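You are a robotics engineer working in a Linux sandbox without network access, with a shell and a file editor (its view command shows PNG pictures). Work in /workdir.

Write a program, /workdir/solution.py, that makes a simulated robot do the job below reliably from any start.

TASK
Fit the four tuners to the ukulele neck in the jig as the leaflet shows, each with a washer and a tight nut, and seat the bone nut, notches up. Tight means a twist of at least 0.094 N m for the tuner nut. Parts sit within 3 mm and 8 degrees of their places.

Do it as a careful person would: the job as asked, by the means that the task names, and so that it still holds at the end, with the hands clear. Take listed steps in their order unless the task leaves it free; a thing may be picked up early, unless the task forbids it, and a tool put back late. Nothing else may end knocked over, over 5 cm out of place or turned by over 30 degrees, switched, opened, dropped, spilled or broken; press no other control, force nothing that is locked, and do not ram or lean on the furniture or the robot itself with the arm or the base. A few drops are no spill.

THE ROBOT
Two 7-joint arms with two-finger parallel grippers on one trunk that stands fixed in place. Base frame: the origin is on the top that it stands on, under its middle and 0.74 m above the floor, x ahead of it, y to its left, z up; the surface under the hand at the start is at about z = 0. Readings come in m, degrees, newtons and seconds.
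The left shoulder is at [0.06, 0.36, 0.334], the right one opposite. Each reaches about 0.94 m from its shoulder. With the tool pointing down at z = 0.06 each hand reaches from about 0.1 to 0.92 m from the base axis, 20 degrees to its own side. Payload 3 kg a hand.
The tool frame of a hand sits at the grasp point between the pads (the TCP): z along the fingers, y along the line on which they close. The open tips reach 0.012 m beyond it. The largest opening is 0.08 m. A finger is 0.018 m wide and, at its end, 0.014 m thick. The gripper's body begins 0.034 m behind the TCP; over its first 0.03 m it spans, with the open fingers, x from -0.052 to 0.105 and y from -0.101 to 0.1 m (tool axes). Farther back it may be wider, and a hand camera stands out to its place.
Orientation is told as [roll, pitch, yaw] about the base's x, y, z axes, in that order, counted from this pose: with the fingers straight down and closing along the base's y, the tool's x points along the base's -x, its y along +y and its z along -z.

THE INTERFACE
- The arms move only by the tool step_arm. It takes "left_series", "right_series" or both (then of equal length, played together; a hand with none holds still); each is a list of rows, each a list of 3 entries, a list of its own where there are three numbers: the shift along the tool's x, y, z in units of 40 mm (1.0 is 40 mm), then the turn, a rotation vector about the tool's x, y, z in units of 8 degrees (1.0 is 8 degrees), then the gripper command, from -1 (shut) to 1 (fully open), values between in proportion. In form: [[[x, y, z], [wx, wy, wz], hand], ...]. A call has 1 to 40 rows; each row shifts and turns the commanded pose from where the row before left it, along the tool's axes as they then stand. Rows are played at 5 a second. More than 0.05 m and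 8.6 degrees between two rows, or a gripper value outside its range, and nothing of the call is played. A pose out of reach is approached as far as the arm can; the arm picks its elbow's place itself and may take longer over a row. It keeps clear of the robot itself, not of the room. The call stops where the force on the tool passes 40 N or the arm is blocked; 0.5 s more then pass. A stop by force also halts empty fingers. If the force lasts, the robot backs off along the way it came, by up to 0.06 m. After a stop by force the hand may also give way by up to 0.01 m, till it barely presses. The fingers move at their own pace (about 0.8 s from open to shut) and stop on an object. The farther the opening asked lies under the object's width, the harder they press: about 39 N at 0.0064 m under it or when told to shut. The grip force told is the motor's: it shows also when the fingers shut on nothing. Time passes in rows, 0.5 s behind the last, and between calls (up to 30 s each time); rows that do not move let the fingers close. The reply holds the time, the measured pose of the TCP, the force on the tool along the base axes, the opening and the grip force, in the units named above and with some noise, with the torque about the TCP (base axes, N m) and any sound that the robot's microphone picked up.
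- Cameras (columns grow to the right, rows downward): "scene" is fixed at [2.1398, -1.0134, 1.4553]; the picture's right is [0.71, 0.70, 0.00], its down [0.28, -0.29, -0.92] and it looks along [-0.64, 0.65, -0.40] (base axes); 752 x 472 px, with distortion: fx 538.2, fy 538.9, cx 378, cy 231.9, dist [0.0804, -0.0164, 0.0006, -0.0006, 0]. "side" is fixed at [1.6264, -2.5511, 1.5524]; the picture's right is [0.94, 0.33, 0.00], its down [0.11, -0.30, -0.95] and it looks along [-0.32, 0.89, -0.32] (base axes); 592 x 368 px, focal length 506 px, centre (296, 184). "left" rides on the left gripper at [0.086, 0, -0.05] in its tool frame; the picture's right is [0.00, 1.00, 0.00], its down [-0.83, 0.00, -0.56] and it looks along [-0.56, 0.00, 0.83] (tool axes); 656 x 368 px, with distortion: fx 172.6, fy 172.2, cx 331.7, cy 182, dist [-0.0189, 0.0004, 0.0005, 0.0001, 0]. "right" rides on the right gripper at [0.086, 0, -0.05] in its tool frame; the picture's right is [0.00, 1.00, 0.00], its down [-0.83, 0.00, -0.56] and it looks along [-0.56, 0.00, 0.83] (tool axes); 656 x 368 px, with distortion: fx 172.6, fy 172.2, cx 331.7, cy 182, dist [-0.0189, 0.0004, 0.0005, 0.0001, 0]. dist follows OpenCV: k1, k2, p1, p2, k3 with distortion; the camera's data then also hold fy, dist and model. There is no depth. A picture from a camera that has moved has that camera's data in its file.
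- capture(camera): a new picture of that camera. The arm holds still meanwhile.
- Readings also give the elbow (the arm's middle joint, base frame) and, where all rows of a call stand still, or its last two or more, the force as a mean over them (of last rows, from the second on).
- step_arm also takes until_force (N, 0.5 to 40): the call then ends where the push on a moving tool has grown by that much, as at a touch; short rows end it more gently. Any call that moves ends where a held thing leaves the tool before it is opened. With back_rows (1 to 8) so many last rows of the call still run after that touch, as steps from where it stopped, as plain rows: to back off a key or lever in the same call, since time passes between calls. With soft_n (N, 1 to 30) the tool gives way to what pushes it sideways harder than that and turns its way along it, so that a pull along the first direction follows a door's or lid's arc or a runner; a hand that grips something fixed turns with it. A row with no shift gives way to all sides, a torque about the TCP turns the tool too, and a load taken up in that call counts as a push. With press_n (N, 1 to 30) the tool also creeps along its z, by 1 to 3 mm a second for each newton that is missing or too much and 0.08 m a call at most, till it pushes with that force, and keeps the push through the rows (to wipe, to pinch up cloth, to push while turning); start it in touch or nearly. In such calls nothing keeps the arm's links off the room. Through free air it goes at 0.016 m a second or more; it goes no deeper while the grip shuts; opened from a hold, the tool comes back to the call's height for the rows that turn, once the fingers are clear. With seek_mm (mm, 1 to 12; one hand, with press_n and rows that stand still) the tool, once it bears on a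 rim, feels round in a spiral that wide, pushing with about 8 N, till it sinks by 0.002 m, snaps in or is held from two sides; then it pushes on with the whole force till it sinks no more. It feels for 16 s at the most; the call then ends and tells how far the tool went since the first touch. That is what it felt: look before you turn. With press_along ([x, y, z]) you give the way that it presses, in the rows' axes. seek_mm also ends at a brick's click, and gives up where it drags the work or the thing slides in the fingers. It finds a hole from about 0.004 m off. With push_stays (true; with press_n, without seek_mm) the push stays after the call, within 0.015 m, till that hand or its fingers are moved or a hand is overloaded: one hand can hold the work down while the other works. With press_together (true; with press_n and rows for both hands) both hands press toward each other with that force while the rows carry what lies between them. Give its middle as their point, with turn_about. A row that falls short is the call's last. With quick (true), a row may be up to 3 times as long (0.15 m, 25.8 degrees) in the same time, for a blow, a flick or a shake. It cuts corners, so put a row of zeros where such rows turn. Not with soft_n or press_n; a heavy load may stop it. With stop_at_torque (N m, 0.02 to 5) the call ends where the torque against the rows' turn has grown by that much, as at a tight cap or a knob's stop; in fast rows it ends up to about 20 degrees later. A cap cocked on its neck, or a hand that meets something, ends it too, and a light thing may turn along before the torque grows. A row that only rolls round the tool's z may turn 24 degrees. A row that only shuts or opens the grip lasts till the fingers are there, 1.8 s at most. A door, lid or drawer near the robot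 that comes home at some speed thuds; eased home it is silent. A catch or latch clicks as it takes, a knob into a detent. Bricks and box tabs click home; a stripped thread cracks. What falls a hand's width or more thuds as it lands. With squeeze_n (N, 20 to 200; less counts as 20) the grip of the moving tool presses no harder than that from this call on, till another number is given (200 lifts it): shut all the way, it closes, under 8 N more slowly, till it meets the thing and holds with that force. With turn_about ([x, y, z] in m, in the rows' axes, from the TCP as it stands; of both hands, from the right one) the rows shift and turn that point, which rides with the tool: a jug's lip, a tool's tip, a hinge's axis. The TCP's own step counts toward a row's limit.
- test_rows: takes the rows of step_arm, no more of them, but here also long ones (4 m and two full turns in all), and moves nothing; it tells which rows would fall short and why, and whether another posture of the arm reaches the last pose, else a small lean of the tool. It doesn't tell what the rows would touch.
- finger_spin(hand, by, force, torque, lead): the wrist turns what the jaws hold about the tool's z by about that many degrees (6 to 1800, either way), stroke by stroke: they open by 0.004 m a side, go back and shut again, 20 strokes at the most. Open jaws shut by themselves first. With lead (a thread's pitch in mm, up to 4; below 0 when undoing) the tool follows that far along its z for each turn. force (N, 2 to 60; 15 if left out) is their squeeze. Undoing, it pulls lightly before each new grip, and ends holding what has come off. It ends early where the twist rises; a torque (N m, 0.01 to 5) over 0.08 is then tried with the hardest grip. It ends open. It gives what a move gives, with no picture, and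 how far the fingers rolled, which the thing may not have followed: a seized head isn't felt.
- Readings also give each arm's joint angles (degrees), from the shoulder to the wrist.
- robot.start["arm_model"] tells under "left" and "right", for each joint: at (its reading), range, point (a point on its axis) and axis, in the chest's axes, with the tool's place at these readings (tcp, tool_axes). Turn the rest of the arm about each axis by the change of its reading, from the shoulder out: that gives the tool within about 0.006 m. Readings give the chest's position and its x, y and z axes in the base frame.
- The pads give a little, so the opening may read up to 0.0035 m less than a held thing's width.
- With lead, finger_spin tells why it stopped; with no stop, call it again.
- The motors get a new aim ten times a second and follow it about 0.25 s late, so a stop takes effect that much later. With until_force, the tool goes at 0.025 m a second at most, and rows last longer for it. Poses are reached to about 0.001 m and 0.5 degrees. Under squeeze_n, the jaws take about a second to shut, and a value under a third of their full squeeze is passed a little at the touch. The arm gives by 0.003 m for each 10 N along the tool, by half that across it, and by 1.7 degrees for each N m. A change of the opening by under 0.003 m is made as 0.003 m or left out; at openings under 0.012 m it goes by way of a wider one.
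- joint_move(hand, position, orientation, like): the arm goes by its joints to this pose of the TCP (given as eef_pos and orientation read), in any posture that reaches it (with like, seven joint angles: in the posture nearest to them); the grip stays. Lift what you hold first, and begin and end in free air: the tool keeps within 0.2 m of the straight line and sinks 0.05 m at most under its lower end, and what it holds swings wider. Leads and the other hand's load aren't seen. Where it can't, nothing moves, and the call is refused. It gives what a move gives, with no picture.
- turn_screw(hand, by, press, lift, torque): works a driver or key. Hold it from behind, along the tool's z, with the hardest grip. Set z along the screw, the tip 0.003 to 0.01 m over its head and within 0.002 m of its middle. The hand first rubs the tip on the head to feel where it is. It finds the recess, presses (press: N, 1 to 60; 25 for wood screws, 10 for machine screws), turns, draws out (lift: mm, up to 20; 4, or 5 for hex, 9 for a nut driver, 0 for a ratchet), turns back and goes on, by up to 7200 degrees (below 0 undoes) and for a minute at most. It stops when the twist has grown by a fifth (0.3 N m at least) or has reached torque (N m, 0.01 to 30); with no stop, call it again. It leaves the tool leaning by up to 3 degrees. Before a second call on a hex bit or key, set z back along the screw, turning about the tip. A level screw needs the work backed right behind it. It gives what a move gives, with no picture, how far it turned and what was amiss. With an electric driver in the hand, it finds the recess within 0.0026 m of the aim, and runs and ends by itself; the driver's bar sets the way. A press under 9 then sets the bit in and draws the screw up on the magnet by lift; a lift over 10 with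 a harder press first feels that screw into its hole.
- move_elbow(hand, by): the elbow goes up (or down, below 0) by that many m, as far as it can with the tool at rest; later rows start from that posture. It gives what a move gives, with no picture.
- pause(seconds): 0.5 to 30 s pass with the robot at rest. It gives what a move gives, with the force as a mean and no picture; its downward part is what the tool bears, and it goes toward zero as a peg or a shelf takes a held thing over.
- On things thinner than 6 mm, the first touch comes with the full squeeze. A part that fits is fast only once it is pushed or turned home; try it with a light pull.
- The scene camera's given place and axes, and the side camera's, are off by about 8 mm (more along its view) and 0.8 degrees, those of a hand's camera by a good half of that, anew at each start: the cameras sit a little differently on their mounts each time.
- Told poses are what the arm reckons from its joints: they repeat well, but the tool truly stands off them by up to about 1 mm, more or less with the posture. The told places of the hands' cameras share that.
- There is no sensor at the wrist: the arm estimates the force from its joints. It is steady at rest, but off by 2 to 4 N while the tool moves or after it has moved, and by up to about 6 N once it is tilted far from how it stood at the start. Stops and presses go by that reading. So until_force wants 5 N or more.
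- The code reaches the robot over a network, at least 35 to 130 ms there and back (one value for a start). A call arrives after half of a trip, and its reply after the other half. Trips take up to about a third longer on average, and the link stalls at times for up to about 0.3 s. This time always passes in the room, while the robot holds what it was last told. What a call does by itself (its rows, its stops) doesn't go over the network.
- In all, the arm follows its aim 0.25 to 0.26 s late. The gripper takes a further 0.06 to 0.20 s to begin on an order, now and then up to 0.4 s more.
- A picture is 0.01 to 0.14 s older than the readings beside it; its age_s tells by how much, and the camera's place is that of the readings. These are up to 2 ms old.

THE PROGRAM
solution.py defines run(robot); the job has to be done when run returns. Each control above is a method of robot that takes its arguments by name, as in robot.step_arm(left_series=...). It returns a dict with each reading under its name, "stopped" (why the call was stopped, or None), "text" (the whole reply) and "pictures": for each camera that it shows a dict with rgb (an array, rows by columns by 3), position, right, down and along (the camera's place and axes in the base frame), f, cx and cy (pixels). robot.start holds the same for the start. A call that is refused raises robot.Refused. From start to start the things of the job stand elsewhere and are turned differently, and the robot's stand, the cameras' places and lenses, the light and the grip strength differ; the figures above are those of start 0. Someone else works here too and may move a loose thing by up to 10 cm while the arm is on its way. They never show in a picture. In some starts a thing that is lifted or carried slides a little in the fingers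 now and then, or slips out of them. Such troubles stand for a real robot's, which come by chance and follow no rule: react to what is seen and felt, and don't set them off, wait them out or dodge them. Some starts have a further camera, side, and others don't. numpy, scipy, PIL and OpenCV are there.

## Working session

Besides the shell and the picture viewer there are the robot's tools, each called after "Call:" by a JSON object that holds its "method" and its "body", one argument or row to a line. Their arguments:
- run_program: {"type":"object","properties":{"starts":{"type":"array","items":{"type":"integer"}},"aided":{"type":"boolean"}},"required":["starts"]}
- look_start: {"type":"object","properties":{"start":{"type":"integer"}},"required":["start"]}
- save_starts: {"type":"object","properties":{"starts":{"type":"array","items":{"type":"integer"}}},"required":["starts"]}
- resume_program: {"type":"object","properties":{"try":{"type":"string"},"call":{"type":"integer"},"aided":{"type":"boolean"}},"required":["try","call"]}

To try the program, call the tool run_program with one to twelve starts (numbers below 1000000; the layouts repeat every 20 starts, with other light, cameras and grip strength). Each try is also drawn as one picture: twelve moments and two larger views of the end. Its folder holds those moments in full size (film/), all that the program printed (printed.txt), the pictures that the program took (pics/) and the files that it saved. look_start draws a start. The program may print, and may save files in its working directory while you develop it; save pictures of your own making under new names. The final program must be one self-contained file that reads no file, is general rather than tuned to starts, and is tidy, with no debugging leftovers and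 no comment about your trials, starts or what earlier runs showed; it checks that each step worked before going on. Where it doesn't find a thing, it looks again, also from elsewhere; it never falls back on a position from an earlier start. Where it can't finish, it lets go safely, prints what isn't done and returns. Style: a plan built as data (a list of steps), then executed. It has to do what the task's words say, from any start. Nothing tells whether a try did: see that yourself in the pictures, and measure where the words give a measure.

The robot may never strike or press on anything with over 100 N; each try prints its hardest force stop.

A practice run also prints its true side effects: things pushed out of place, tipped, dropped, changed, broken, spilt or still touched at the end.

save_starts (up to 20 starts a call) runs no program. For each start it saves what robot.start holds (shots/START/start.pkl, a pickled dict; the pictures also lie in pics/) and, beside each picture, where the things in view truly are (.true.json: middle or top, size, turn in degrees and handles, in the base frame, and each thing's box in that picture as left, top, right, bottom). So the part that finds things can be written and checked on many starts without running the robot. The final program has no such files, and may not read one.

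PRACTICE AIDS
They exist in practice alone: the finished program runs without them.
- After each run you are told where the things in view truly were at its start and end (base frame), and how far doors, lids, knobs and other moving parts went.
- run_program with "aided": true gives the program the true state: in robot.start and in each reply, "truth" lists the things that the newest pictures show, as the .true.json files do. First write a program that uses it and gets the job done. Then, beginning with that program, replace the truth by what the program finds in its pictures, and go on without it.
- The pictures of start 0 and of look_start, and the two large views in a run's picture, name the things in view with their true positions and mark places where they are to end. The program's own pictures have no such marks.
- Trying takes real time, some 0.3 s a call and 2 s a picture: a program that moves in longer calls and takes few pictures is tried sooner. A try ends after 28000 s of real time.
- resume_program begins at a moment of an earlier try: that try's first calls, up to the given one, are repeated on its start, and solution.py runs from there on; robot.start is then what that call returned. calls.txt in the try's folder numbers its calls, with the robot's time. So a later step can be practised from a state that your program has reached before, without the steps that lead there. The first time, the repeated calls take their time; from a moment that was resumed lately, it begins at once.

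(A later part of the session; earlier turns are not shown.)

```bash
cd /workdir; cat src/90_*; cat dev/trace.py | head -120
```

```text
# ---------------------------------------------------------------- the job

NUT_TORQUE = 0.16  # N m, well over what counts as tight
THREAD_PITCH = 1.0
THREAD_LENGTH = POCKET_FLOOR + BUSH_TOP - HEAD_TOP - WASHER_HEIGHT  # above the washer

PRESSES = {WASHER_KIND: (12.5, 6), BONE_KIND: (0, 14)}  # opening of the jaws and force


class Job(Handler):
    """The steps of the leaflet."""

    def fit_part(self, kind, count):
        """Fit small parts of a kind till this many are in place."""
        for _ in range(3 + count - len(self.fitted(kind))):
            if len(self.fitted(kind)) >= count:
                return
            part = self.locate(kind)
            arm, seat = self.arms_for(part.centre)[0], self.seat_near(part)
            try:
                if kind is NUT_KIND and seat is not None and tilt(part.pose) < 20:
                    self.finish_nut(arm, part, seat)
                elif self.seat_of(part) is not None:
                    part.seat = self.seat_of(part)
                elif kind is WASHER_KIND and seat is not None:
                    self.settle(arm, part, seat)
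                else:
                    self.bring_home(part)
            finally:
                part.snags += part.seat is None
        if len(self.fitted(kind)) < count:
            raise Trouble(f"the {kind.name} could not be set up for fitting")

    def bring_home(self, part):
        taken = self.take_to_fit(part)
        if taken is None:
            return self.rearrange(part)
        arm, grasp, seat = taken
        self.insert(arm, seat, grasp.lowest)
        if part.kind is NUT_KIND:
            return self.tighten(arm, part, seat, grasp, THREAD_LENGTH)
        self.let_go(arm)
        self.settle(arm, part, seat)

    def settle(self, arm, part, seat):
        """Press a washer or the bone nut home with the fingertips, and look whether the part sits in its seat."""
        part.put(self.jig.pose @ seat)
        if part.kind in PRESSES:
            arm.asked_opening, force = PRESSES[part.kind]
            top = tool_down((*part.pose[:2, 3], part.high[2] + FINGERTIP), tool_yaw(arm.aim))
            self.travel(arm, raised(top, 22))
            arm.grip(arm.asked_opening)
            arm.feel(raised(top, -3), 2, force)
            arm.move(raised(top, 25), stride=8)
        part.seat = self.seat_of(part) if self.inspect(arm, part) else None
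        if part.seat is None:
            raise Trouble(f"the {part.kind.name} is not seen in its place")
        self.move_jig(self.jig.pose)

    def finish_nut(self, arm, nut, seat):
        """Tighten a nut that is already on its post."""
        height = np.clip(nut.pose[2, 3] - seat[2, 3], 0, THREAD_LENGTH)
        nut.put(shift(*apply(self.jig.pose @ seat, height * Z)) @ turn(Z, bearing(nut.pose[:3, 0])))
        grasp = min((grasp for grasp in RECIPES[NUT].grasps if grasp.lowest is not None),
                    key=lambda grasp: arm.strain(nut.pose @ grasp.pose))
        if not self.reach_round(arm, nut, grasp, grasp.width + RELEASE):
            raise Trouble("the nut on the post cannot be reached")
        self.tighten(arm, nut, seat, grasp, height)

    def tighten(self, arm, nut, seat, grasp, height):
        """Run a nut down from a height over its seat till the twist has twice risen to the torque."""
        lowest = apply(self.jig.pose @ seat, grasp.pose[:3, 3])
        arm.load, arm.held_width, stops = None, grasp.width, 0
        while stops < 2 and height > -6:
            arm.read(self.robot.finger_spin(hand=arm.name, by=720, force=15, torque=NUT_TORQUE, lead=THREAD_PITCH))
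            arm.forget_aim()
            arm.asked_opening, twisted = arm.opening, "twist" in (arm.reply["stopped"] or "")
            stops += twisted
            height -= THREAD_PITCH * (arm.reply["fingers rolled"] if twisted else 720) / 360
            arm.move(shift(*lowest + max(0, height) * Z - arm.aim[:3, 3]) @ arm.aim)  # the strokes let the hand drift
        self.let_go(arm)
        nut.put(raised(self.jig.pose @ seat, max(0, height)))
        if stops < 2 or height > 2.5:
            raise Trouble("the nut does not get tight on its washer")
        nut.seat = seat

    def make_room(self):
        """Move away the parts that the hand could not get at with the neck in the jig."""
        lying = self.neck.pose
        for kind in (NUT_KIND, BONE_KIND):
            self.find_missing(kind)
        for part in self.loose(NUT_KIND) + self.loose(BONE_KIND):
            self.neck.put(self.jig.pose)
            near = NECK.distance(apply(inverse(self.jig.pose), [part.centre + 50 * Z]))[0] < 80
            hemmed_in = near and next(self.takings(part, lambda *_: 0), None) is None
            self.neck.put(lying)
            if hemmed_in and part.snags < 2 and part in self.things:
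                part.snags += 1
                if self.inspect(self.call_on(self.arms_for(part.centre)[0]), part):
                    self.rearrange(part)

    def check_tuners(self, views, least):
        """Tell whether all tuners are seen in their pockets; those that are not count as loose again."""
        for tuner in self.fitted(TUNER_KIND):
            if match(tuner.shape, tuner.pose, views, self.screens(tuner.centre, tuner)) < least:
                tuner.seat = None
        return len(self.fitted(TUNER_KIND)) == TUNER_KIND.count

    def fit_neck(self):
        """Put the neck over the posts; it goes to its rest first if it lies badly or a tuner is out."""
        for _ in range(5):
            covering = flat_distance(apply(self.neck.pose, HEAD_MIDDLE), apply(self.jig.pose, HEAD_MIDDLE)) < 70
            if not covering:
                self.check_tuners(self.measure_jig(self.call_on(self.right), 90), 0.4)
                self.fit_part(TUNER_KIND, TUNER_KIND.count)
            views = self.measure_neck()
            if covering and is_at_jig_height(self.neck.pose, 2.2):
                self.neck.seat = SEATS[NECK][0]
                self.move_jig(levelled(self.neck.pose))
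                self.refit_jig(views)
            ready = not covering or self.check_tuners(views, 0.25)
            if ready and self.neck.seat is not None:
                return
            self.move_neck(ready)
        raise Trouble("the neck is not seen to lie in the jig")

    def move_neck(self, into_jig):
        """Move the neck into the jig if that is wanted and can be done, or else onto its rest."""
        self.neck.seat = None
        try:
            taken = into_jig and self.take_to_fit(self.neck)
            if taken:
                return self.lower_neck(*taken)
            self.rearrange(self.neck)
        finally:
            self.neck.snags += 1
        if tilt(self.neck.pose) > 10:  # it rolls on when it is let go
            self.find_fixtures()

    def lower_neck(self, arm, grasp, seat):
        """Lower the neck with the left hand while the right one watches."""
        recipe = RECIPES[NECK]
        self.travel(arm, self.over(arm, seat, recipe.hover + 4))
        self.watch_neck(self.looks(self.right, apply(self.neck.pose, HEAD_MIDDLE), [(60, 0)], 95, 90))
        for height in (recipe.hover, recipe.hover - 3, 25, 14, 5):
            arm.move(self.over(arm, seat, height), stride=2, until_force=recipe.force)
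            self.watch_neck([self.right.look()])
        arm.feel(self.over(arm, seat, grasp.lowest), 2, recipe.force)
        if self.height_over(arm, seat) > 12:
            raise Trouble("the neck does not go down over the posts")
        self.let_go(arm)

    def watch_neck(self, views):
        """Measure how the neck lies in the left hand."""
        frame = self.neck.pose @ shift(*HEAD_MIDDLE)
        pose = fit(NECK, self.neck.pose, views, (3, 3, 3, 1, 1, 0.5), COARSE, frame=frame)
        if match(NECK, pose, views, self.fitted(TUNER_KIND)) < 0.28:
            raise Trouble("the neck's head is not seen where it should be")
        self.left.hold = inverse(self.left.pose) @ pose
        self.neck.put(pose)

    def clear_hands(self):
        self.park(self.left)
        self.park(self.right)

    def recover(self):
        """After a trouble: back away from the work, and put down what is still held."""
        reply, loads = self.robot.pause(seconds=1), [self.left.load, self.right.load]
        for arm in (self.left, self.right):
            arm.read(reply)
            arm.forget_aim()
            if arm.load and arm.opening < 0.5:
                lost, arm.load = arm.load, None
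                if lost.kind:
                    self.forget(lost)
            if arm.pose[2, 3] < 130:
                arm.move(drawn_back(arm.aim, 45), stride=8, until_force=15)
        for arm in (self.left, self.right):
            if arm.load:
                self.set_aside(self.call_on(arm))
        if self.neck and self.neck in loads:
            self.find_fixtures()


@dataclass(frozen=True)
class Step:
    name: str
    action: object
    arguments: tuple = ()


def one_by_one(kind, name):
    return [Step(f"{name} {count}", Job.fit_part, (kind, count)) for count in range(1, kind.count + 1)]


PLAN = [
    Step("find the jig and the neck", Job.find_fixtures),
    Step("calibrate the left camera", Job.calibrate, ("left",)),
    Step("find the small parts", Job.survey, (SURVEY_CENTRES[1], KINDS[1:])),
    Step("calibrate the right camera", Job.calibrate, ("right",)),
    Step("find the tuners", Job.survey, (SURVEY_CENTRES[0], KINDS[:1])),
    *one_by_one(TUNER_KIND, "put in tuner"),
    Step("make room for the neck", Job.make_room),
    Step("lower the neck over the posts", Job.fit_neck),
    *one_by_one(WASHER_KIND, "put on washer"),
    *one_by_one(NUT_KIND, "screw on and tighten nut"),
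    Step("seat the bone nut", Job.fit_part, (BONE_KIND, 1)),
    Step("move the hands clear", Job.clear_hands)]
SWINGS = (0, 45, -45, 90, -90, 20)  # one for each try of a step


def carry_out(job, step):
    """Try a step till it works; tells whether it did."""
    trouble = None
    for job.swing in SWINGS:
        try:
            if trouble:
                job.recover()
            if isinstance(trouble, Astray):
                job.find_fixtures()
            step.action(job, *step.arguments)
            return True
        except (Trouble, job.robot.Refused) as error:
            print(f"{step.name}: {error}")
            trouble = error
    return False


def run(robot):
    job = Job(robot)
    for number, step in enumerate(PLAN):
        if not carry_out(job, step):
            print("Not done:", "; ".join(step.name for step in PLAN[number:-1]))
            carry_out(job, Step("let go", Job.recover))
            carry_out(job, PLAN[-1])
            return
    print("The tuners, washers, nuts and the bone nut are fitted.")

import functools, io, os, traceback
LOG=open('log.txt','w',buffering=1); CLOG=open('moves.txt','w',buffering=1); TRUTH={}; SHOT=[0]; CALLS=[0]
def log(*a): print(*a,file=LOG)
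def f1(v): return '('+' '.join('%.1f'%x for x in np.ravel(v))+')'
def name_of(t): return t.kind.name if t.kind else 'neck'
def terr(t):
    key={'tuner':'ukulele tuner','nut':'tuner nut','bone nut':'bone','washer':'washer','neck':'ukulele neck'}[name_of(t)]
    c=[np.array(x['centre'])*1000 for x in TRUTH.get('now',[]) if key in x['name']]
    return '' if not c else ' true%+.1f'%min(np.linalg.norm(x-t.centre) for x in c)
def show(j,t): L=inverse(j.jig.pose)@t.pose; return f"{name_of(t)}{'-' if t.shape is TUNERS[-1] else ''} {f1(L[:3,3])} y{bearing(L[:3,0]):.0f} t{tilt(L):.0f} s{t.score:.2f}{terr(t)}"
NAMED={}
for _k,_v in list(globals().items()):
    if isinstance(_v,(Shape,Kind)) or _k in ("Job","Arm","Thing"): NAMED[_k]=_v
NAMED.update(T1=TUNERS[1],T2=TUNERS[-1])
class _P(pickle.Pickler):
    def persistent_id(self,o):
        if o is ROBOT[0]: return 'robot'
        for k,v in NAMED.items():
            if o is v: return k
class _U(pickle.Unpickler):
    def persistent_load(self,k): return ROBOT[0] if k=='robot' else NAMED[k]
ROBOT=[None]
def stash(j,name,**extra):
    r=[a.reply for a in (j.left,j.right)]; j.left.reply=j.right.reply=None
    _P(open(name+'.pkl','wb')).dump(dict(job=j,**extra)); j.left.reply,j.right.reply=r
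def unstash(f): return _U(open(f,'rb')).load()
def vmeta(V): return [dict(n=v.n,name=v.arm.name,tool=v.tool,opening=v.op) for v in V]
def hook(cls,name):
    def deco(f):
        old=getattr(cls,name)
        def new(*a,**k): return f(old,*a,**k)
        setattr(cls,name,new)
        for s in PLAN:
            if s.action is old: object.__setattr__(s,'action',new)
    return deco
class Spy:
    def __init__(s,r): s.r=r; s.start=r.start; s.Refused=r.Refused
    def __getattr__(s,n):
        def call(**k):
            CALLS[0]+=1; out=getattr(s.r,n)(**k)
            if n not in('capture','test_rows'):
                h=k.get('hand') or ('left' if 'left_series' in k else 'right')
                print(CALLS[0],n,h,len(k.get(h+'_series',[])),{a:b for a,b in k.items() if 'series' not in a and a!='hand'} or '',f1(np.array(out[h+'_eef_pos'])*1000),f1(out[h+'_orientation']),'F',f1(out[h+'_contact_force']),'w%.1f'%(out[h+'_width']*1000),'j',f1(out[h+'_joint angles']),(out.get('stopped') or '')[:90],file=CLOG)
            elif n=='capture': print(CALLS[0],'capture',SHOT[0]+1,k['camera'],file=CLOG)
            if n=='capture': SHOT[0]+=1; TRUTH['now']=out.get('truth',[])
            if out.get('stopped') and 'until_force' not in k and n!='finger_spin' or any('out of reach' in x for x in out): log('   STOP',CALLS[0],n,(out.get('stopped') or 'out of reach')[:110])
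            for x in out:
                if 'sound' in x or 'heard' in x: log('   SOUND',CALLS[0],out[x])
            if n=='joint_move': log('   JOINT',CALLS[0],out[k['hand']+'_joint angles'],out.get('stopped'))
            if n=='finger_spin': log('   spin',out.get('fingers rolled'),f1(np.array(out[k['hand']+'_eef_pos'])*1000),(out.get('stopped') or '')[:50])
            return out
        return call
@hook(Arm,'look')
def _(old,a): v=old(a); v.n=SHOT[0]; v.op=a.opening; LASTV.append(v); del LASTV[:-6]; return v
LASTV=[]
def snap(j,tag,V,**extra): stash(j,f'k{V[-1].n:03d}_{tag}',views=vmeta(V),truth=TRUTH.get('now'),**extra)
@hook(Job,'find_fixtures')
def _(old,j):
    old(j); V=LASTV[-3:]; log(' fixtures jig',desc(j.jig.pose),'%.2f'%match(JIG,j.jig.pose,V,[j.neck]),show(j,j.neck),'%.2f'%match(NECK,j.neck.pose,V),'leaf',f1(j.leaflet.pose[:2,3]),'%.2f'%match(LEAFLET,j.leaflet.pose,V))
@hook(Job,'calibrate')
def _(old,j,n): old(j,n); log(' cal',n,desc(j.jig.pose),'%.2f'%match(JIG,j.jig.pose,LASTV[-5:],[j.neck]))
@hook(Job,'notice')
def _(old,j,kind,V,c):
    snap(j,'notice',V); b=list(j.things); H=old(j,kind,V,c)
    for t in j.things:
        if t not in b: log('  noticed',V[-1].n,show(j,t))
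    return H
@hook(Job,'follow_up')
def _(old,j,H):
    for t in [t for t in H if j.is_new(t)][:3]: log('  hunch',show(j,t))
    old(j,H)
@hook(Job,'forget')
def _(old,j,t): log('  forget',show(j,t)); old(j,t)
@hook(Job,'search_head')
def _(old,j,k): log(' search head'); old(j,k)
@hook(Job,'measure_neck')
def _(old,j):
    b=j.neck.pose
    try: return old(j)
    finally: V=LASTV[-5:]; snap(j,'mneck',V); L=inverse(j.jig.pose)@j.neck.pose; log('  neck at',V[-1].n,f1(apply(L,HEAD_MIDDLE)-HEAD_MIDDLE),f1(turn_vector(L)),'corr',f1(apply(j.neck.pose,HEAD_MIDDLE)-apply(b,HEAD_MIDDLE)),'m%.2f'%match(NECK,j.neck.pose,V,j.things[4:]))
@hook(Job,'survey')
def _(old,j,c,k): log(' survey',f1(c)); old(j,c,k)
@hook(Job,'second_look')
def _(old,j,p,V):
    snap(j,'look%d'%j.things.index(p),V); f=old(j,p,V); log('  look',V[-1].n,show(j,f),'moved %.1f'%np.linalg.norm(f.centre-p.centre)); return f
@hook(Job,'check_still_there')
def _(old,j,p,v):
    snap(j,'still%d'%j.things.index(p),[v]); h=j.screens(p.centre,p); q=fit(p.shape,p.pose,[v],FLAT,COARSE[2:],h); a,b=support(p.shape,q,[v],h); log('  hover',v.n,'m%.2f w%.0f'%(a/b,b),f1(apply(q,p.shape.centre)-p.centre)); old(j,p,v)
@hook(Job,'take')
def _(old,j,a,p,g,o):
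    q=p.pose@g.pose; r=old(j,a,p,g,o); log('  take',a.name,name_of(p),r,'tilt %.0f yaw %.0f open+%.0f cost %.0f'%(hand_tilt(q),tool_yaw(q),o-g.width,g.cost),'w%.1f'%a.opening,'miss',f1((a.hold-g.hold)[:3,3]) if r else ''); return r
@hook(Job,'set_aside')
def _(old,j,a): p=a.load; old(j,a); log('  set aside',show(j,p))
@hook(Job,'refit_jig')
def _(old,j,V):
    b=j.jig.pose; snap(j,'jig',V); r=old(j,V)
    n=j.jig.pose; d=apply(n,HEAD_MIDDLE)-apply(b,HEAD_MIDDLE); log('  jig',V[-1].n,len(V),r,f1(d[:2]),'m%.2f'%match(JIG if j.neck.seat is None else NECK,n,V,j.things[4:])); return r
def toff(a):
    t=a.load; key={'tuner':'ukulele tuner','nut':'tuner nut','bone nut':'bone','washer':'washer','neck':'ukulele neck'}[name_of(t)]
    c=[np.array(x['centre'])*1000 for x in TRUTH.get('now',[]) if key in x['name']]
    return None if not c else (min(c,key=lambda x:np.linalg.norm(x-t.centre))-t.centre)@a.pose[:3,:3]
@hook(Job,'check_hold')
def _(old,j,a,v):
    p=a.load; b=a.hold; o=toff(a); snap(j,'hold',[v],off=o); m=match(p.shape,p.pose,[v]); old(j,a,v)
    if a.hold is not b or o is not None and np.abs(o).max()>1.6: log('  hold',v.n,'m%.2f w%.1f'%(m,a.opening),'true',o is not None and f1(o),'' if a.hold is b else 'CHANGED '+f1(apply(a.hold,p.shape.centre)-apply(b,p.shape.centre))+f1(turn_vector(a.hold@inverse(b))))
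@hook(Job,'insert')
def _(old,j,a,seat,low):
    m=Arm.feel
    def feel(s,*p): m(s,*p); log('   tap',f1((s.pose-j.over(s,seat,0))[:3,3]))
    Arm.feel=feel
    try: old(j,a,seat,low)
    finally: Arm.feel=m
@hook(Job,'check_tuners')
def _(old,j,V,least):
    log('  tuners',V[-1].n,' '.join('%.2f'%match(t.shape,t.pose,V,j.screens(t.centre,t)) for t in j.fitted(TUNER_KIND))); return old(j,V,least)
@hook(Job,'watch_neck')
def _(old,j,V):
    snap(j,'neck',V); b=j.neck.pose; old(j,V); L=inverse(j.jig.pose)@j.neck.pose; log('  watch',V[-1].n,'head',f1(apply(L,HEAD_MIDDLE)-HEAD_MIDDLE),f1(turn_vector(L)),'corr',f1(apply(j.neck.pose,HEAD_MIDDLE)-apply(b,HEAD_MIDDLE)),'m%.2f'%match(NECK,j.neck.pose,V))
_carry,_run=carry_out,run
```

```bash
cd /workdir; ls runs | tail -15; d=runs/040_start23; cat $d/printed.txt | head -30; grep -n "nut" $d/log.txt | tail -50 | cut -c1-170
```

```text
037_start9
038_start9
039_start9
040_start11
040_start14
040_start16
040_start17
040_start20
040_start21
040_start23
040_start30
040_start32
040_start35
040_start39
040_start9
screw on and tighten nut 4: there is no room to take hold of the part
screw on and tighten nut 4: there is no room to take hold of the part
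screw on and tighten nut 4: there is no room to take hold of the part
screw on and tighten nut 4: there is no room to take hold of the part
screw on and tighten nut 4: there is no room to take hold of the part
screw on and tighten nut 4: there is no room to take hold of the part
Not done: screw on and tighten nut 4; seat the bone nut
11:  noticed 13 bone nut (61.4 364.8 -1.7) y90 t8 s0.61 true+1.9
12:  noticed 13 nut (193.9 298.5 10.0) y30 t0 s0.63 true+0.6
13:  noticed 13 nut (-108.0 306.0 0.0) y62 t0 s0.56 true+301.7
14:  noticed 13 nut (189.8 261.4 10.0) y46 t0 s0.55 true+0.6
15:  hunch nut (-86.7 363.1 5.1) y107 t54 s0.46 true+288.8
16:  hunch nut (22.2 216.3 16.9) y-48 t46 s0.45 true+174.6
17:  hunch nut (-0.8 216.6 17.1) y-51 t46 s0.44 true+196.7
18:  look 16 nut (-86.2 363.6 5.6) y106 t55 s0.63 true+0.6 moved 0.8
19:  look 19 nut (-86.5 363.9 5.2) y105 t54 s0.57 true+1.1 moved 0.6
125:== 15 screw on and tighten nut 1 call 523 real 630
126:  look 130 nut (194.2 297.9 10.0) y28 t0 s0.78 true+0.3 moved 0.6
127:  look 130 nut (190.2 260.9 10.0) y42 t0 s0.72 true+0.3 moved 0.6
129:  take left nut True tilt 0 yaw -92 open+14 cost 0 w12.2 miss (0.0 0.0 0.0)
138:== 16 screw on and tighten nut 2 call 567 real 872
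139:  look 136 nut (189.7 260.8 10.0) y41 t0 s0.73 true+0.4 moved 0.3
141:  take left nut True tilt 0 yaw -79 open+14 cost 0 w12.5 miss (0.8 0.0 -0.7)
150:== 17 screw on and tighten nut 3 call 608 real 1128
151:  look 142 nut (-108.4 306.5 0.0) y5 t0 s0.62 true+0.3 moved 0.2
153:  take left nut True tilt 0 yaw 5 open+14 cost 0 w12.2 miss (0.3 0.0 -0.6)
162:== 18 screw on and tighten nut 4 call 653 real 1449
163:  look 148 nut (-86.8 363.7 5.2) y120 t56 s0.57 true+0.8 moved 2.0
164:!! 662 screw on and tighten nut 4: there is no room to take hold of the part
165:  look 151 nut (-86.7 363.9 5.6) y120 t57 s0.60 true+0.8 moved 0.5
166:!! 673 screw on and tighten nut 4: there is no room to take hold of the part
167:  look 154 nut (-87.0 363.8 5.6) y121 t56 s0.56 true+0.7 moved 0.3
168:!! 684 screw on and tighten nut 4: there is no room to take hold of the part
169:  look 157 nut (-86.7 364.0 5.1) y121 t56 s0.55 true+0.6 moved 0.6
170:!! 695 screw on and tighten nut 4: there is no room to take hold of the part
171:  look 160 nut (-86.8 363.8 5.5) y121 t56 s0.57 true+0.8 moved 0.5
172:!! 706 screw on and tighten nut 4: there is no room to take hold of the part
173:  look 163 nut (-87.0 363.7 5.5) y120 t56 s0.51 true+0.7 moved 0.3
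174:!! 717 screw on and tighten nut 4: there is no room to take hold of the part
175:!! 717 Not done: screw on and tighten nut 4; seat the bone nut
```

```bash
cd /workdir; cat src/30_* | sed -n 1,260p
```

```text
# ---------------------------------------------------------------- pictures and edge fitting

class View:
    """A picture of a hand camera."""

    def __init__(self, picture, arm):
        self.rgb = picture["rgb"]
        self.arm, self.tool = arm, arm.pose
        self.fingers = finger_shape(round(arm.opening))
        self.focal = np.array([picture["f"], picture.get("fy", picture["f"])])
        self.middle = np.array([picture["cx"], picture["cy"]])
        self.lens = np.array(picture.get("dist", np.zeros(5)), float)

    @property
    def camera(self):
        return self.tool @ self.arm.mount

    @property
    def eye(self):
        return self.camera[:3, 3]

    @cached_property
    def shades(self):
        """Logarithmic colours, in which an edge is as strong in shadow as in light."""
        return np.log(self.rgb.astype(np.float32) + 25)

    @cached_property
    def directions(self):
        """Edge direction as a doubled-angle vector whose length saturates with contrast."""
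        smooth = cv2.GaussianBlur(self.shades, (0, 0), 0.6)
        du, dv = (cv2.Sobel(smooth, -1, *order, scale=1 / 8) for order in ((1, 0), (0, 1)))
        field = np.dstack([(du * du - dv * dv).sum(2), 2 * (du * dv).sum(2)])
        return field / ((du * du + dv * dv).sum(2, keepdims=True) + 0.07 ** 2)

    @cached_property
    def open_pixels(self):
        """Where the picture shows something else than the hand itself."""
        mask = np.zeros(self.rgb.shape[:2], np.uint8)
        mask[2:int(self.middle[1] + 0.78 * self.focal[1]), 2:-2] = 1
        for solid in self.fingers.solids:
            corners = self.project(apply(self.tool, solid.corners))
            cv2.fillConvexPoly(mask, cv2.convexHull(corners.round().astype(np.int32)), 0)
        return cv2.erode(mask, np.ones((3, 3))).astype(np.float32)

    def project(self, points):
        return self.pixels(apply(inverse(self.camera), points))

    def pixels(self, local):
        depth = np.maximum(local[..., 2], 1.0)
        u, v = local[..., 0] / depth, local[..., 1] / depth
        k1, k2, p1, p2, k3 = self.lens.tolist()
        r2 = np.minimum(u * u + v * v, 9)
        radial = 1 + r2 * (k1 + r2 * (k2 + r2 * k3))
        return self.middle + self.focal * np.stack([u * radial + 2 * p1 * u * v + p2 * (r2 + 2 * u * u),
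                                                    v * radial + p1 * (r2 + 2 * v * v) + 2 * p2 * u * v], -1)

    def slopes(self, points):
        """Pixels moved per millimetre along each base axis."""
        here = self.project(points)
        return np.stack([(self.project(points + 0.1 * axis) - here) * 10 for axis in np.eye(3)], -1)

    def sample(self, image, pixels):
        pixels = pixels.astype(np.float32)
        return cv2.remap(image, pixels[..., 0], pixels[..., 1], cv2.INTER_LINEAR,
                         borderMode=cv2.BORDER_REPLICATE)

    def pick(self, image, pixels):
        columns, rows = (np.clip(pixels[..., i] + 0.5, 0, image.shape[1 - i] - 1).astype(int) for i in (0, 1))
        return image[rows, columns]

    def shows(self, points, hidden_by=()):
        """Whether points lie in the picture and are covered by neither the hand nor other things."""
        pixels = self.project(points)
        local, eye = apply(inverse(self.tool), points), apply(inverse(self.tool), self.eye)
        seen = ((pixels > 3) & (pixels < np.array(self.rgb.shape[1::-1]) - 4)).all(1)
        seen &= local[:, 2] - eye[2] > 0.26 * np.abs(eye[0] - local[:, 0])
        seen &= ~self.fingers.hides(local, eye, 0.5)
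        for thing in hidden_by:
            frame = inverse(thing.pose)
            seen &= ~thing.shape.hides(apply(frame, points), apply(frame, self.eye), -0.3)
        return seen

    def edges(self, shape, pose, hidden_by=()):
        """The shape's visible edge samples: points, pixels, normals, slopes across, weights."""
        seen = shape.in_sight(apply(inverse(pose), self.eye))
        seen = seen[self.shows(apply(pose, shape.points[seen]), hidden_by)]
        points = apply(pose, shape.points[seen])
        slopes = self.slopes(points)
        along = np.einsum("nij,nj->ni", slopes, shape.tangents[seen] @ pose[:3, :3].T)
        normals = unit(along[:, ::-1] * (-1, 1))
        weights = shape.weights[seen] * np.minimum(1, np.linalg.norm(along, axis=1))
        return points, self.project(points), normals, np.einsum("ni,nij->nj", normals, slopes), weights

    def nearest_edges(self, pixels, normals, reach):
        """Offset along each normal to the likeliest edge, and how distinct that edge is."""
        if not len(pixels):
            return np.zeros(0), np.zeros(0)
        half = int(5 * max(1, reach)) + 1
        steps = np.arange(-half, half + 1) / 2
        lines = pixels[:, None] + steps[:, None] * normals[:, None]
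        along = normals[:, None, ::-1] * (-1, 1)
        profile = sum(self.sample(self.shades, lines + k * along) for k in (-1, 0, 1)) / 3
        contrast, steps = np.linalg.norm(profile[:, 2:] - profile[:, :-2], axis=2), steps[1:-1]
        rows = np.arange(len(pixels))
        best = (contrast * np.exp(-0.5 * (steps / (1.5 * reach)) ** 2)).argmax(1)
        for _ in range(2):
            around = np.clip(best[:, None] + (-1, 0, 1), 0, len(steps) - 1)
            best = around[rows, contrast[rows[:, None], around].argmax(1)]
        peak = contrast[rows, best]
        crest = np.maximum(contrast - 0.5 * peak[:, None], 0) * (np.abs(steps - steps[best, None]) <= 1.5)
        return crest @ steps / (crest.sum(1) + 1e-9), peak ** 2 / (peak ** 2 + 0.08 ** 2)


def doubled(normals):
    u, v = normals[..., 0], normals[..., 1]
    return np.stack([u * u - v * v, 2 * u * v], -1)


def support(shape, pose, views, hidden_by=()):
    """How much of the shape's edges the pictures show at this pose, and how much they should."""
    total, weight = 0.0, 3.0
    for view in views:
        _, pixels, normals, _, weights = view.edges(shape, pose, hidden_by)
        if len(pixels):
            found = view.sample(view.directions, pixels[None])[0]
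            total += (found * doubled(normals)).sum(1) @ weights
            weight += weights.sum()
    return total, weight


def match(shape, pose, views, hidden_by=()):
    """How well the pictures show the shape at this pose, from about 0 to 1."""
    return np.divide(*support(shape, pose, views, hidden_by))


def evidence(shape, pose, views, hidden_by=()):
    """A score to choose between shapes or poses that show different amounts of edge."""
    return np.dot(support(shape, pose, views, hidden_by), (1, -0.25))


def robust_step(rows, offsets, weights, reach, slack, so_far):
    """Least squares that discounts stray edges and keeps within the slack of the first guess."""
    rows, step = rows * slack, np.zeros(len(slack))
    prior = so_far / np.maximum(slack, 1e-9)
    for _ in range(5):
        trust = 4 * weights / (1 + ((offsets - rows @ step) / (0.7 * reach)) ** 2) ** 2
        step = np.linalg.solve(rows.T @ (trust[:, None] * rows) + np.eye(len(slack)),
                               rows.T @ (trust * offsets) - prior)
    return step * slack


def motion_rows(frame, points, slopes):
    """Pixels moved by shifts along and turns about a frame's axes."""
    local = slopes @ frame[:3, :3]
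    return np.c_[local, np.radians(np.cross(apply(inverse(frame), points), local))]


def small_motion(step):
    return shift(*step[:3]) @ turn(step[3:])


COARSE, FINE = (4, 3, 2, 1.5, 1, 1, 0.7, 0.7), (1.5, 1, 1, 0.7, 0.7)
FREE, FLAT, SLIDING = (2, 2, 2, 5, 5, 5), (2, 2, 0, 0, 0, 5), (1, 1, 0, 0, 0, 0)


def fit(shape, pose, views, slack=FREE, reaches=FINE, hidden_by=(), frame=None):
    """Refine a pose; slack is its doubt along and about a frame, by default upright at its centre."""
    slack, so_far = np.array(slack, float), np.zeros(6)
    frame = inverse(pose) @ (shift(*apply(pose, shape.centre)) if frame is None else frame)
    for reach in reaches:
        terms = []
        for view in views:
            points, pixels, normals, slopes, weights = view.edges(shape, pose, hidden_by)
            offsets, distinct = view.nearest_edges(pixels, normals, reach)
            terms.append((motion_rows(pose @ frame, points, slopes), offsets, weights * distinct))
        step = robust_step(*map(np.concatenate, zip(*terms)), reach, slack, so_far)
        pose, so_far = pose @ frame @ small_motion(step) @ inverse(frame), so_far + step
    return pose


def fit_mount(arm, shape, pose, views, reaches, hidden_by=()):
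    """Refine the camera's place on the hand together with a shape's place on the bench."""
    slack, so_far = np.array([5, 5, 8, 0.6, 0.6, 0.6, 8, 8, 0, 0, 0, 2]), np.zeros(12)
    for reach in reaches:
        terms = []
        for view in views:
            points, pixels, normals, slopes, weights = view.edges(shape, pose, hidden_by)
            offsets, distinct = view.nearest_edges(pixels, normals, reach)
            rows = np.c_[-motion_rows(view.camera, points, slopes), motion_rows(pose, points, slopes)]
            terms.append((rows, offsets, weights * distinct))
        step = robust_step(*map(np.concatenate, zip(*terms)), reach, slack, so_far)
        arm.mount = arm.mount @ small_motion(step[:6])
        pose, so_far = pose @ small_motion(step[6:]), so_far + step
    return pose


def rough_match(shape, poses, views, blur, thin):
    """The match of many poses at once, on blurred edges and with every thin-th sample."""
    chosen = np.random.default_rng(0).permutation(len(shape.points))[::thin]
    points, tangents, weights = shape.points[chosen], shape.tangents[chosen], shape.weights[chosen]
    total, weight = np.zeros(len(poses)), np.full(len(poses), 3.0)
    for view in views:
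        field = cv2.GaussianBlur(view.directions * view.open_pixels[..., None], (0, 0), blur)
        for part in np.array_split(np.arange(len(poses)), len(poses) * len(chosen) // 300000 + 1):
            local = (inverse(view.camera) @ poses[part])[:, :3].astype(np.float32)
            eyes = -np.einsum("nji,nj->ni", local[..., :3], local[..., 3])
            front_a, front_b = (eyes @ face[chosen].T > (points * face[chosen]).sum(1)
                                for face in (shape.face_a, shape.face_b))
            pose, sample = np.nonzero(np.where(shape.outline_only[chosen], front_a ^ front_b, front_a | front_b))
            place = (local @ np.c_[points, np.ones(len(points))].T.astype(np.float32))[pose, :, sample]
            way = (local[..., :3] @ tangents.T.astype(np.float32))[pose, :, sample]
            along = way[:, :2] - place[:, :2] * way[:, 2:] / np.maximum(place[:, 2:], 1)
            length = np.linalg.norm(along, axis=1) + 1e-9
            pixels = view.pixels(place)
            counts = weights[sample] * np.minimum(length, 1) * view.pick(view.open_pixels, pixels)
            agree = -(view.pick(field, pixels) * doubled(along / length[:, None])).sum(1)
            total[part] += np.bincount(pose, agree * counts, len(part))
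            weight[part] += np.bincount(pose, counts, len(part))
    return total / np.maximum(weight, 0.6 * weight.max())


def search(shape, poses, views, blur=1.5, thin=3, count=1, apart=6.0):
    """The best matching of many poses, each unlike the better ones."""
    found, scores = [], rough_match(shape, poses, views, blur, thin)
    order = np.argsort(-scores)[:3000]
    tips = np.einsum("nij,kj->nki", poses[order, :3, :3], shape.centre + np.diag(shape.half)) + poses[order, None, :3, 3]
    while len(order) and len(found) < count:
        found.append(poses[order[0]])
        unlike = np.linalg.norm(tips - tips[0], axis=2).max(1) > apart
        order, tips = order[unlike], tips[unlike]
    return found


def scattered(poses, centre, count, shifts, swing):
    """The poses and random neighbours of them, shifted along and turned about their own axes."""
    chance = np.random.default_rng(count)
    poses = np.repeat(poses, count, 0)
    motions = np.tile(np.eye(4), (len(poses), 1, 1))
    motions[:, :3, :3] = Rotation.from_rotvec(chance.normal(0, swing, (len(poses), 3)), degrees=True).as_matrix()
    motions[:, :3, 3] = centre - motions[:, :3, :3] @ centre + chance.normal(0, shifts, (len(poses), 3))
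    motions[::count] = np.eye(4)
    return poses @ motions


def steps(reach, step):
    return np.arange(-(reach // step), reach // step + 1) * step


def grid(xs, ys, zs=(0,)):
    return np.stack(np.meshgrid(xs, ys, zs, indexing="ij"), -1)


def spread(turns, places, anchor=(0, 0, 0)):
    """Every turn combined with every place of the anchor."""
    places = np.reshape(places, (-1, 3))
    poses = np.repeat(np.asarray(turns) @ shift(*-np.asarray(anchor, float)), len(places), 0)
    poses[:, :3, 3] += np.tile(places, (len(turns), 1))
    return poses
```

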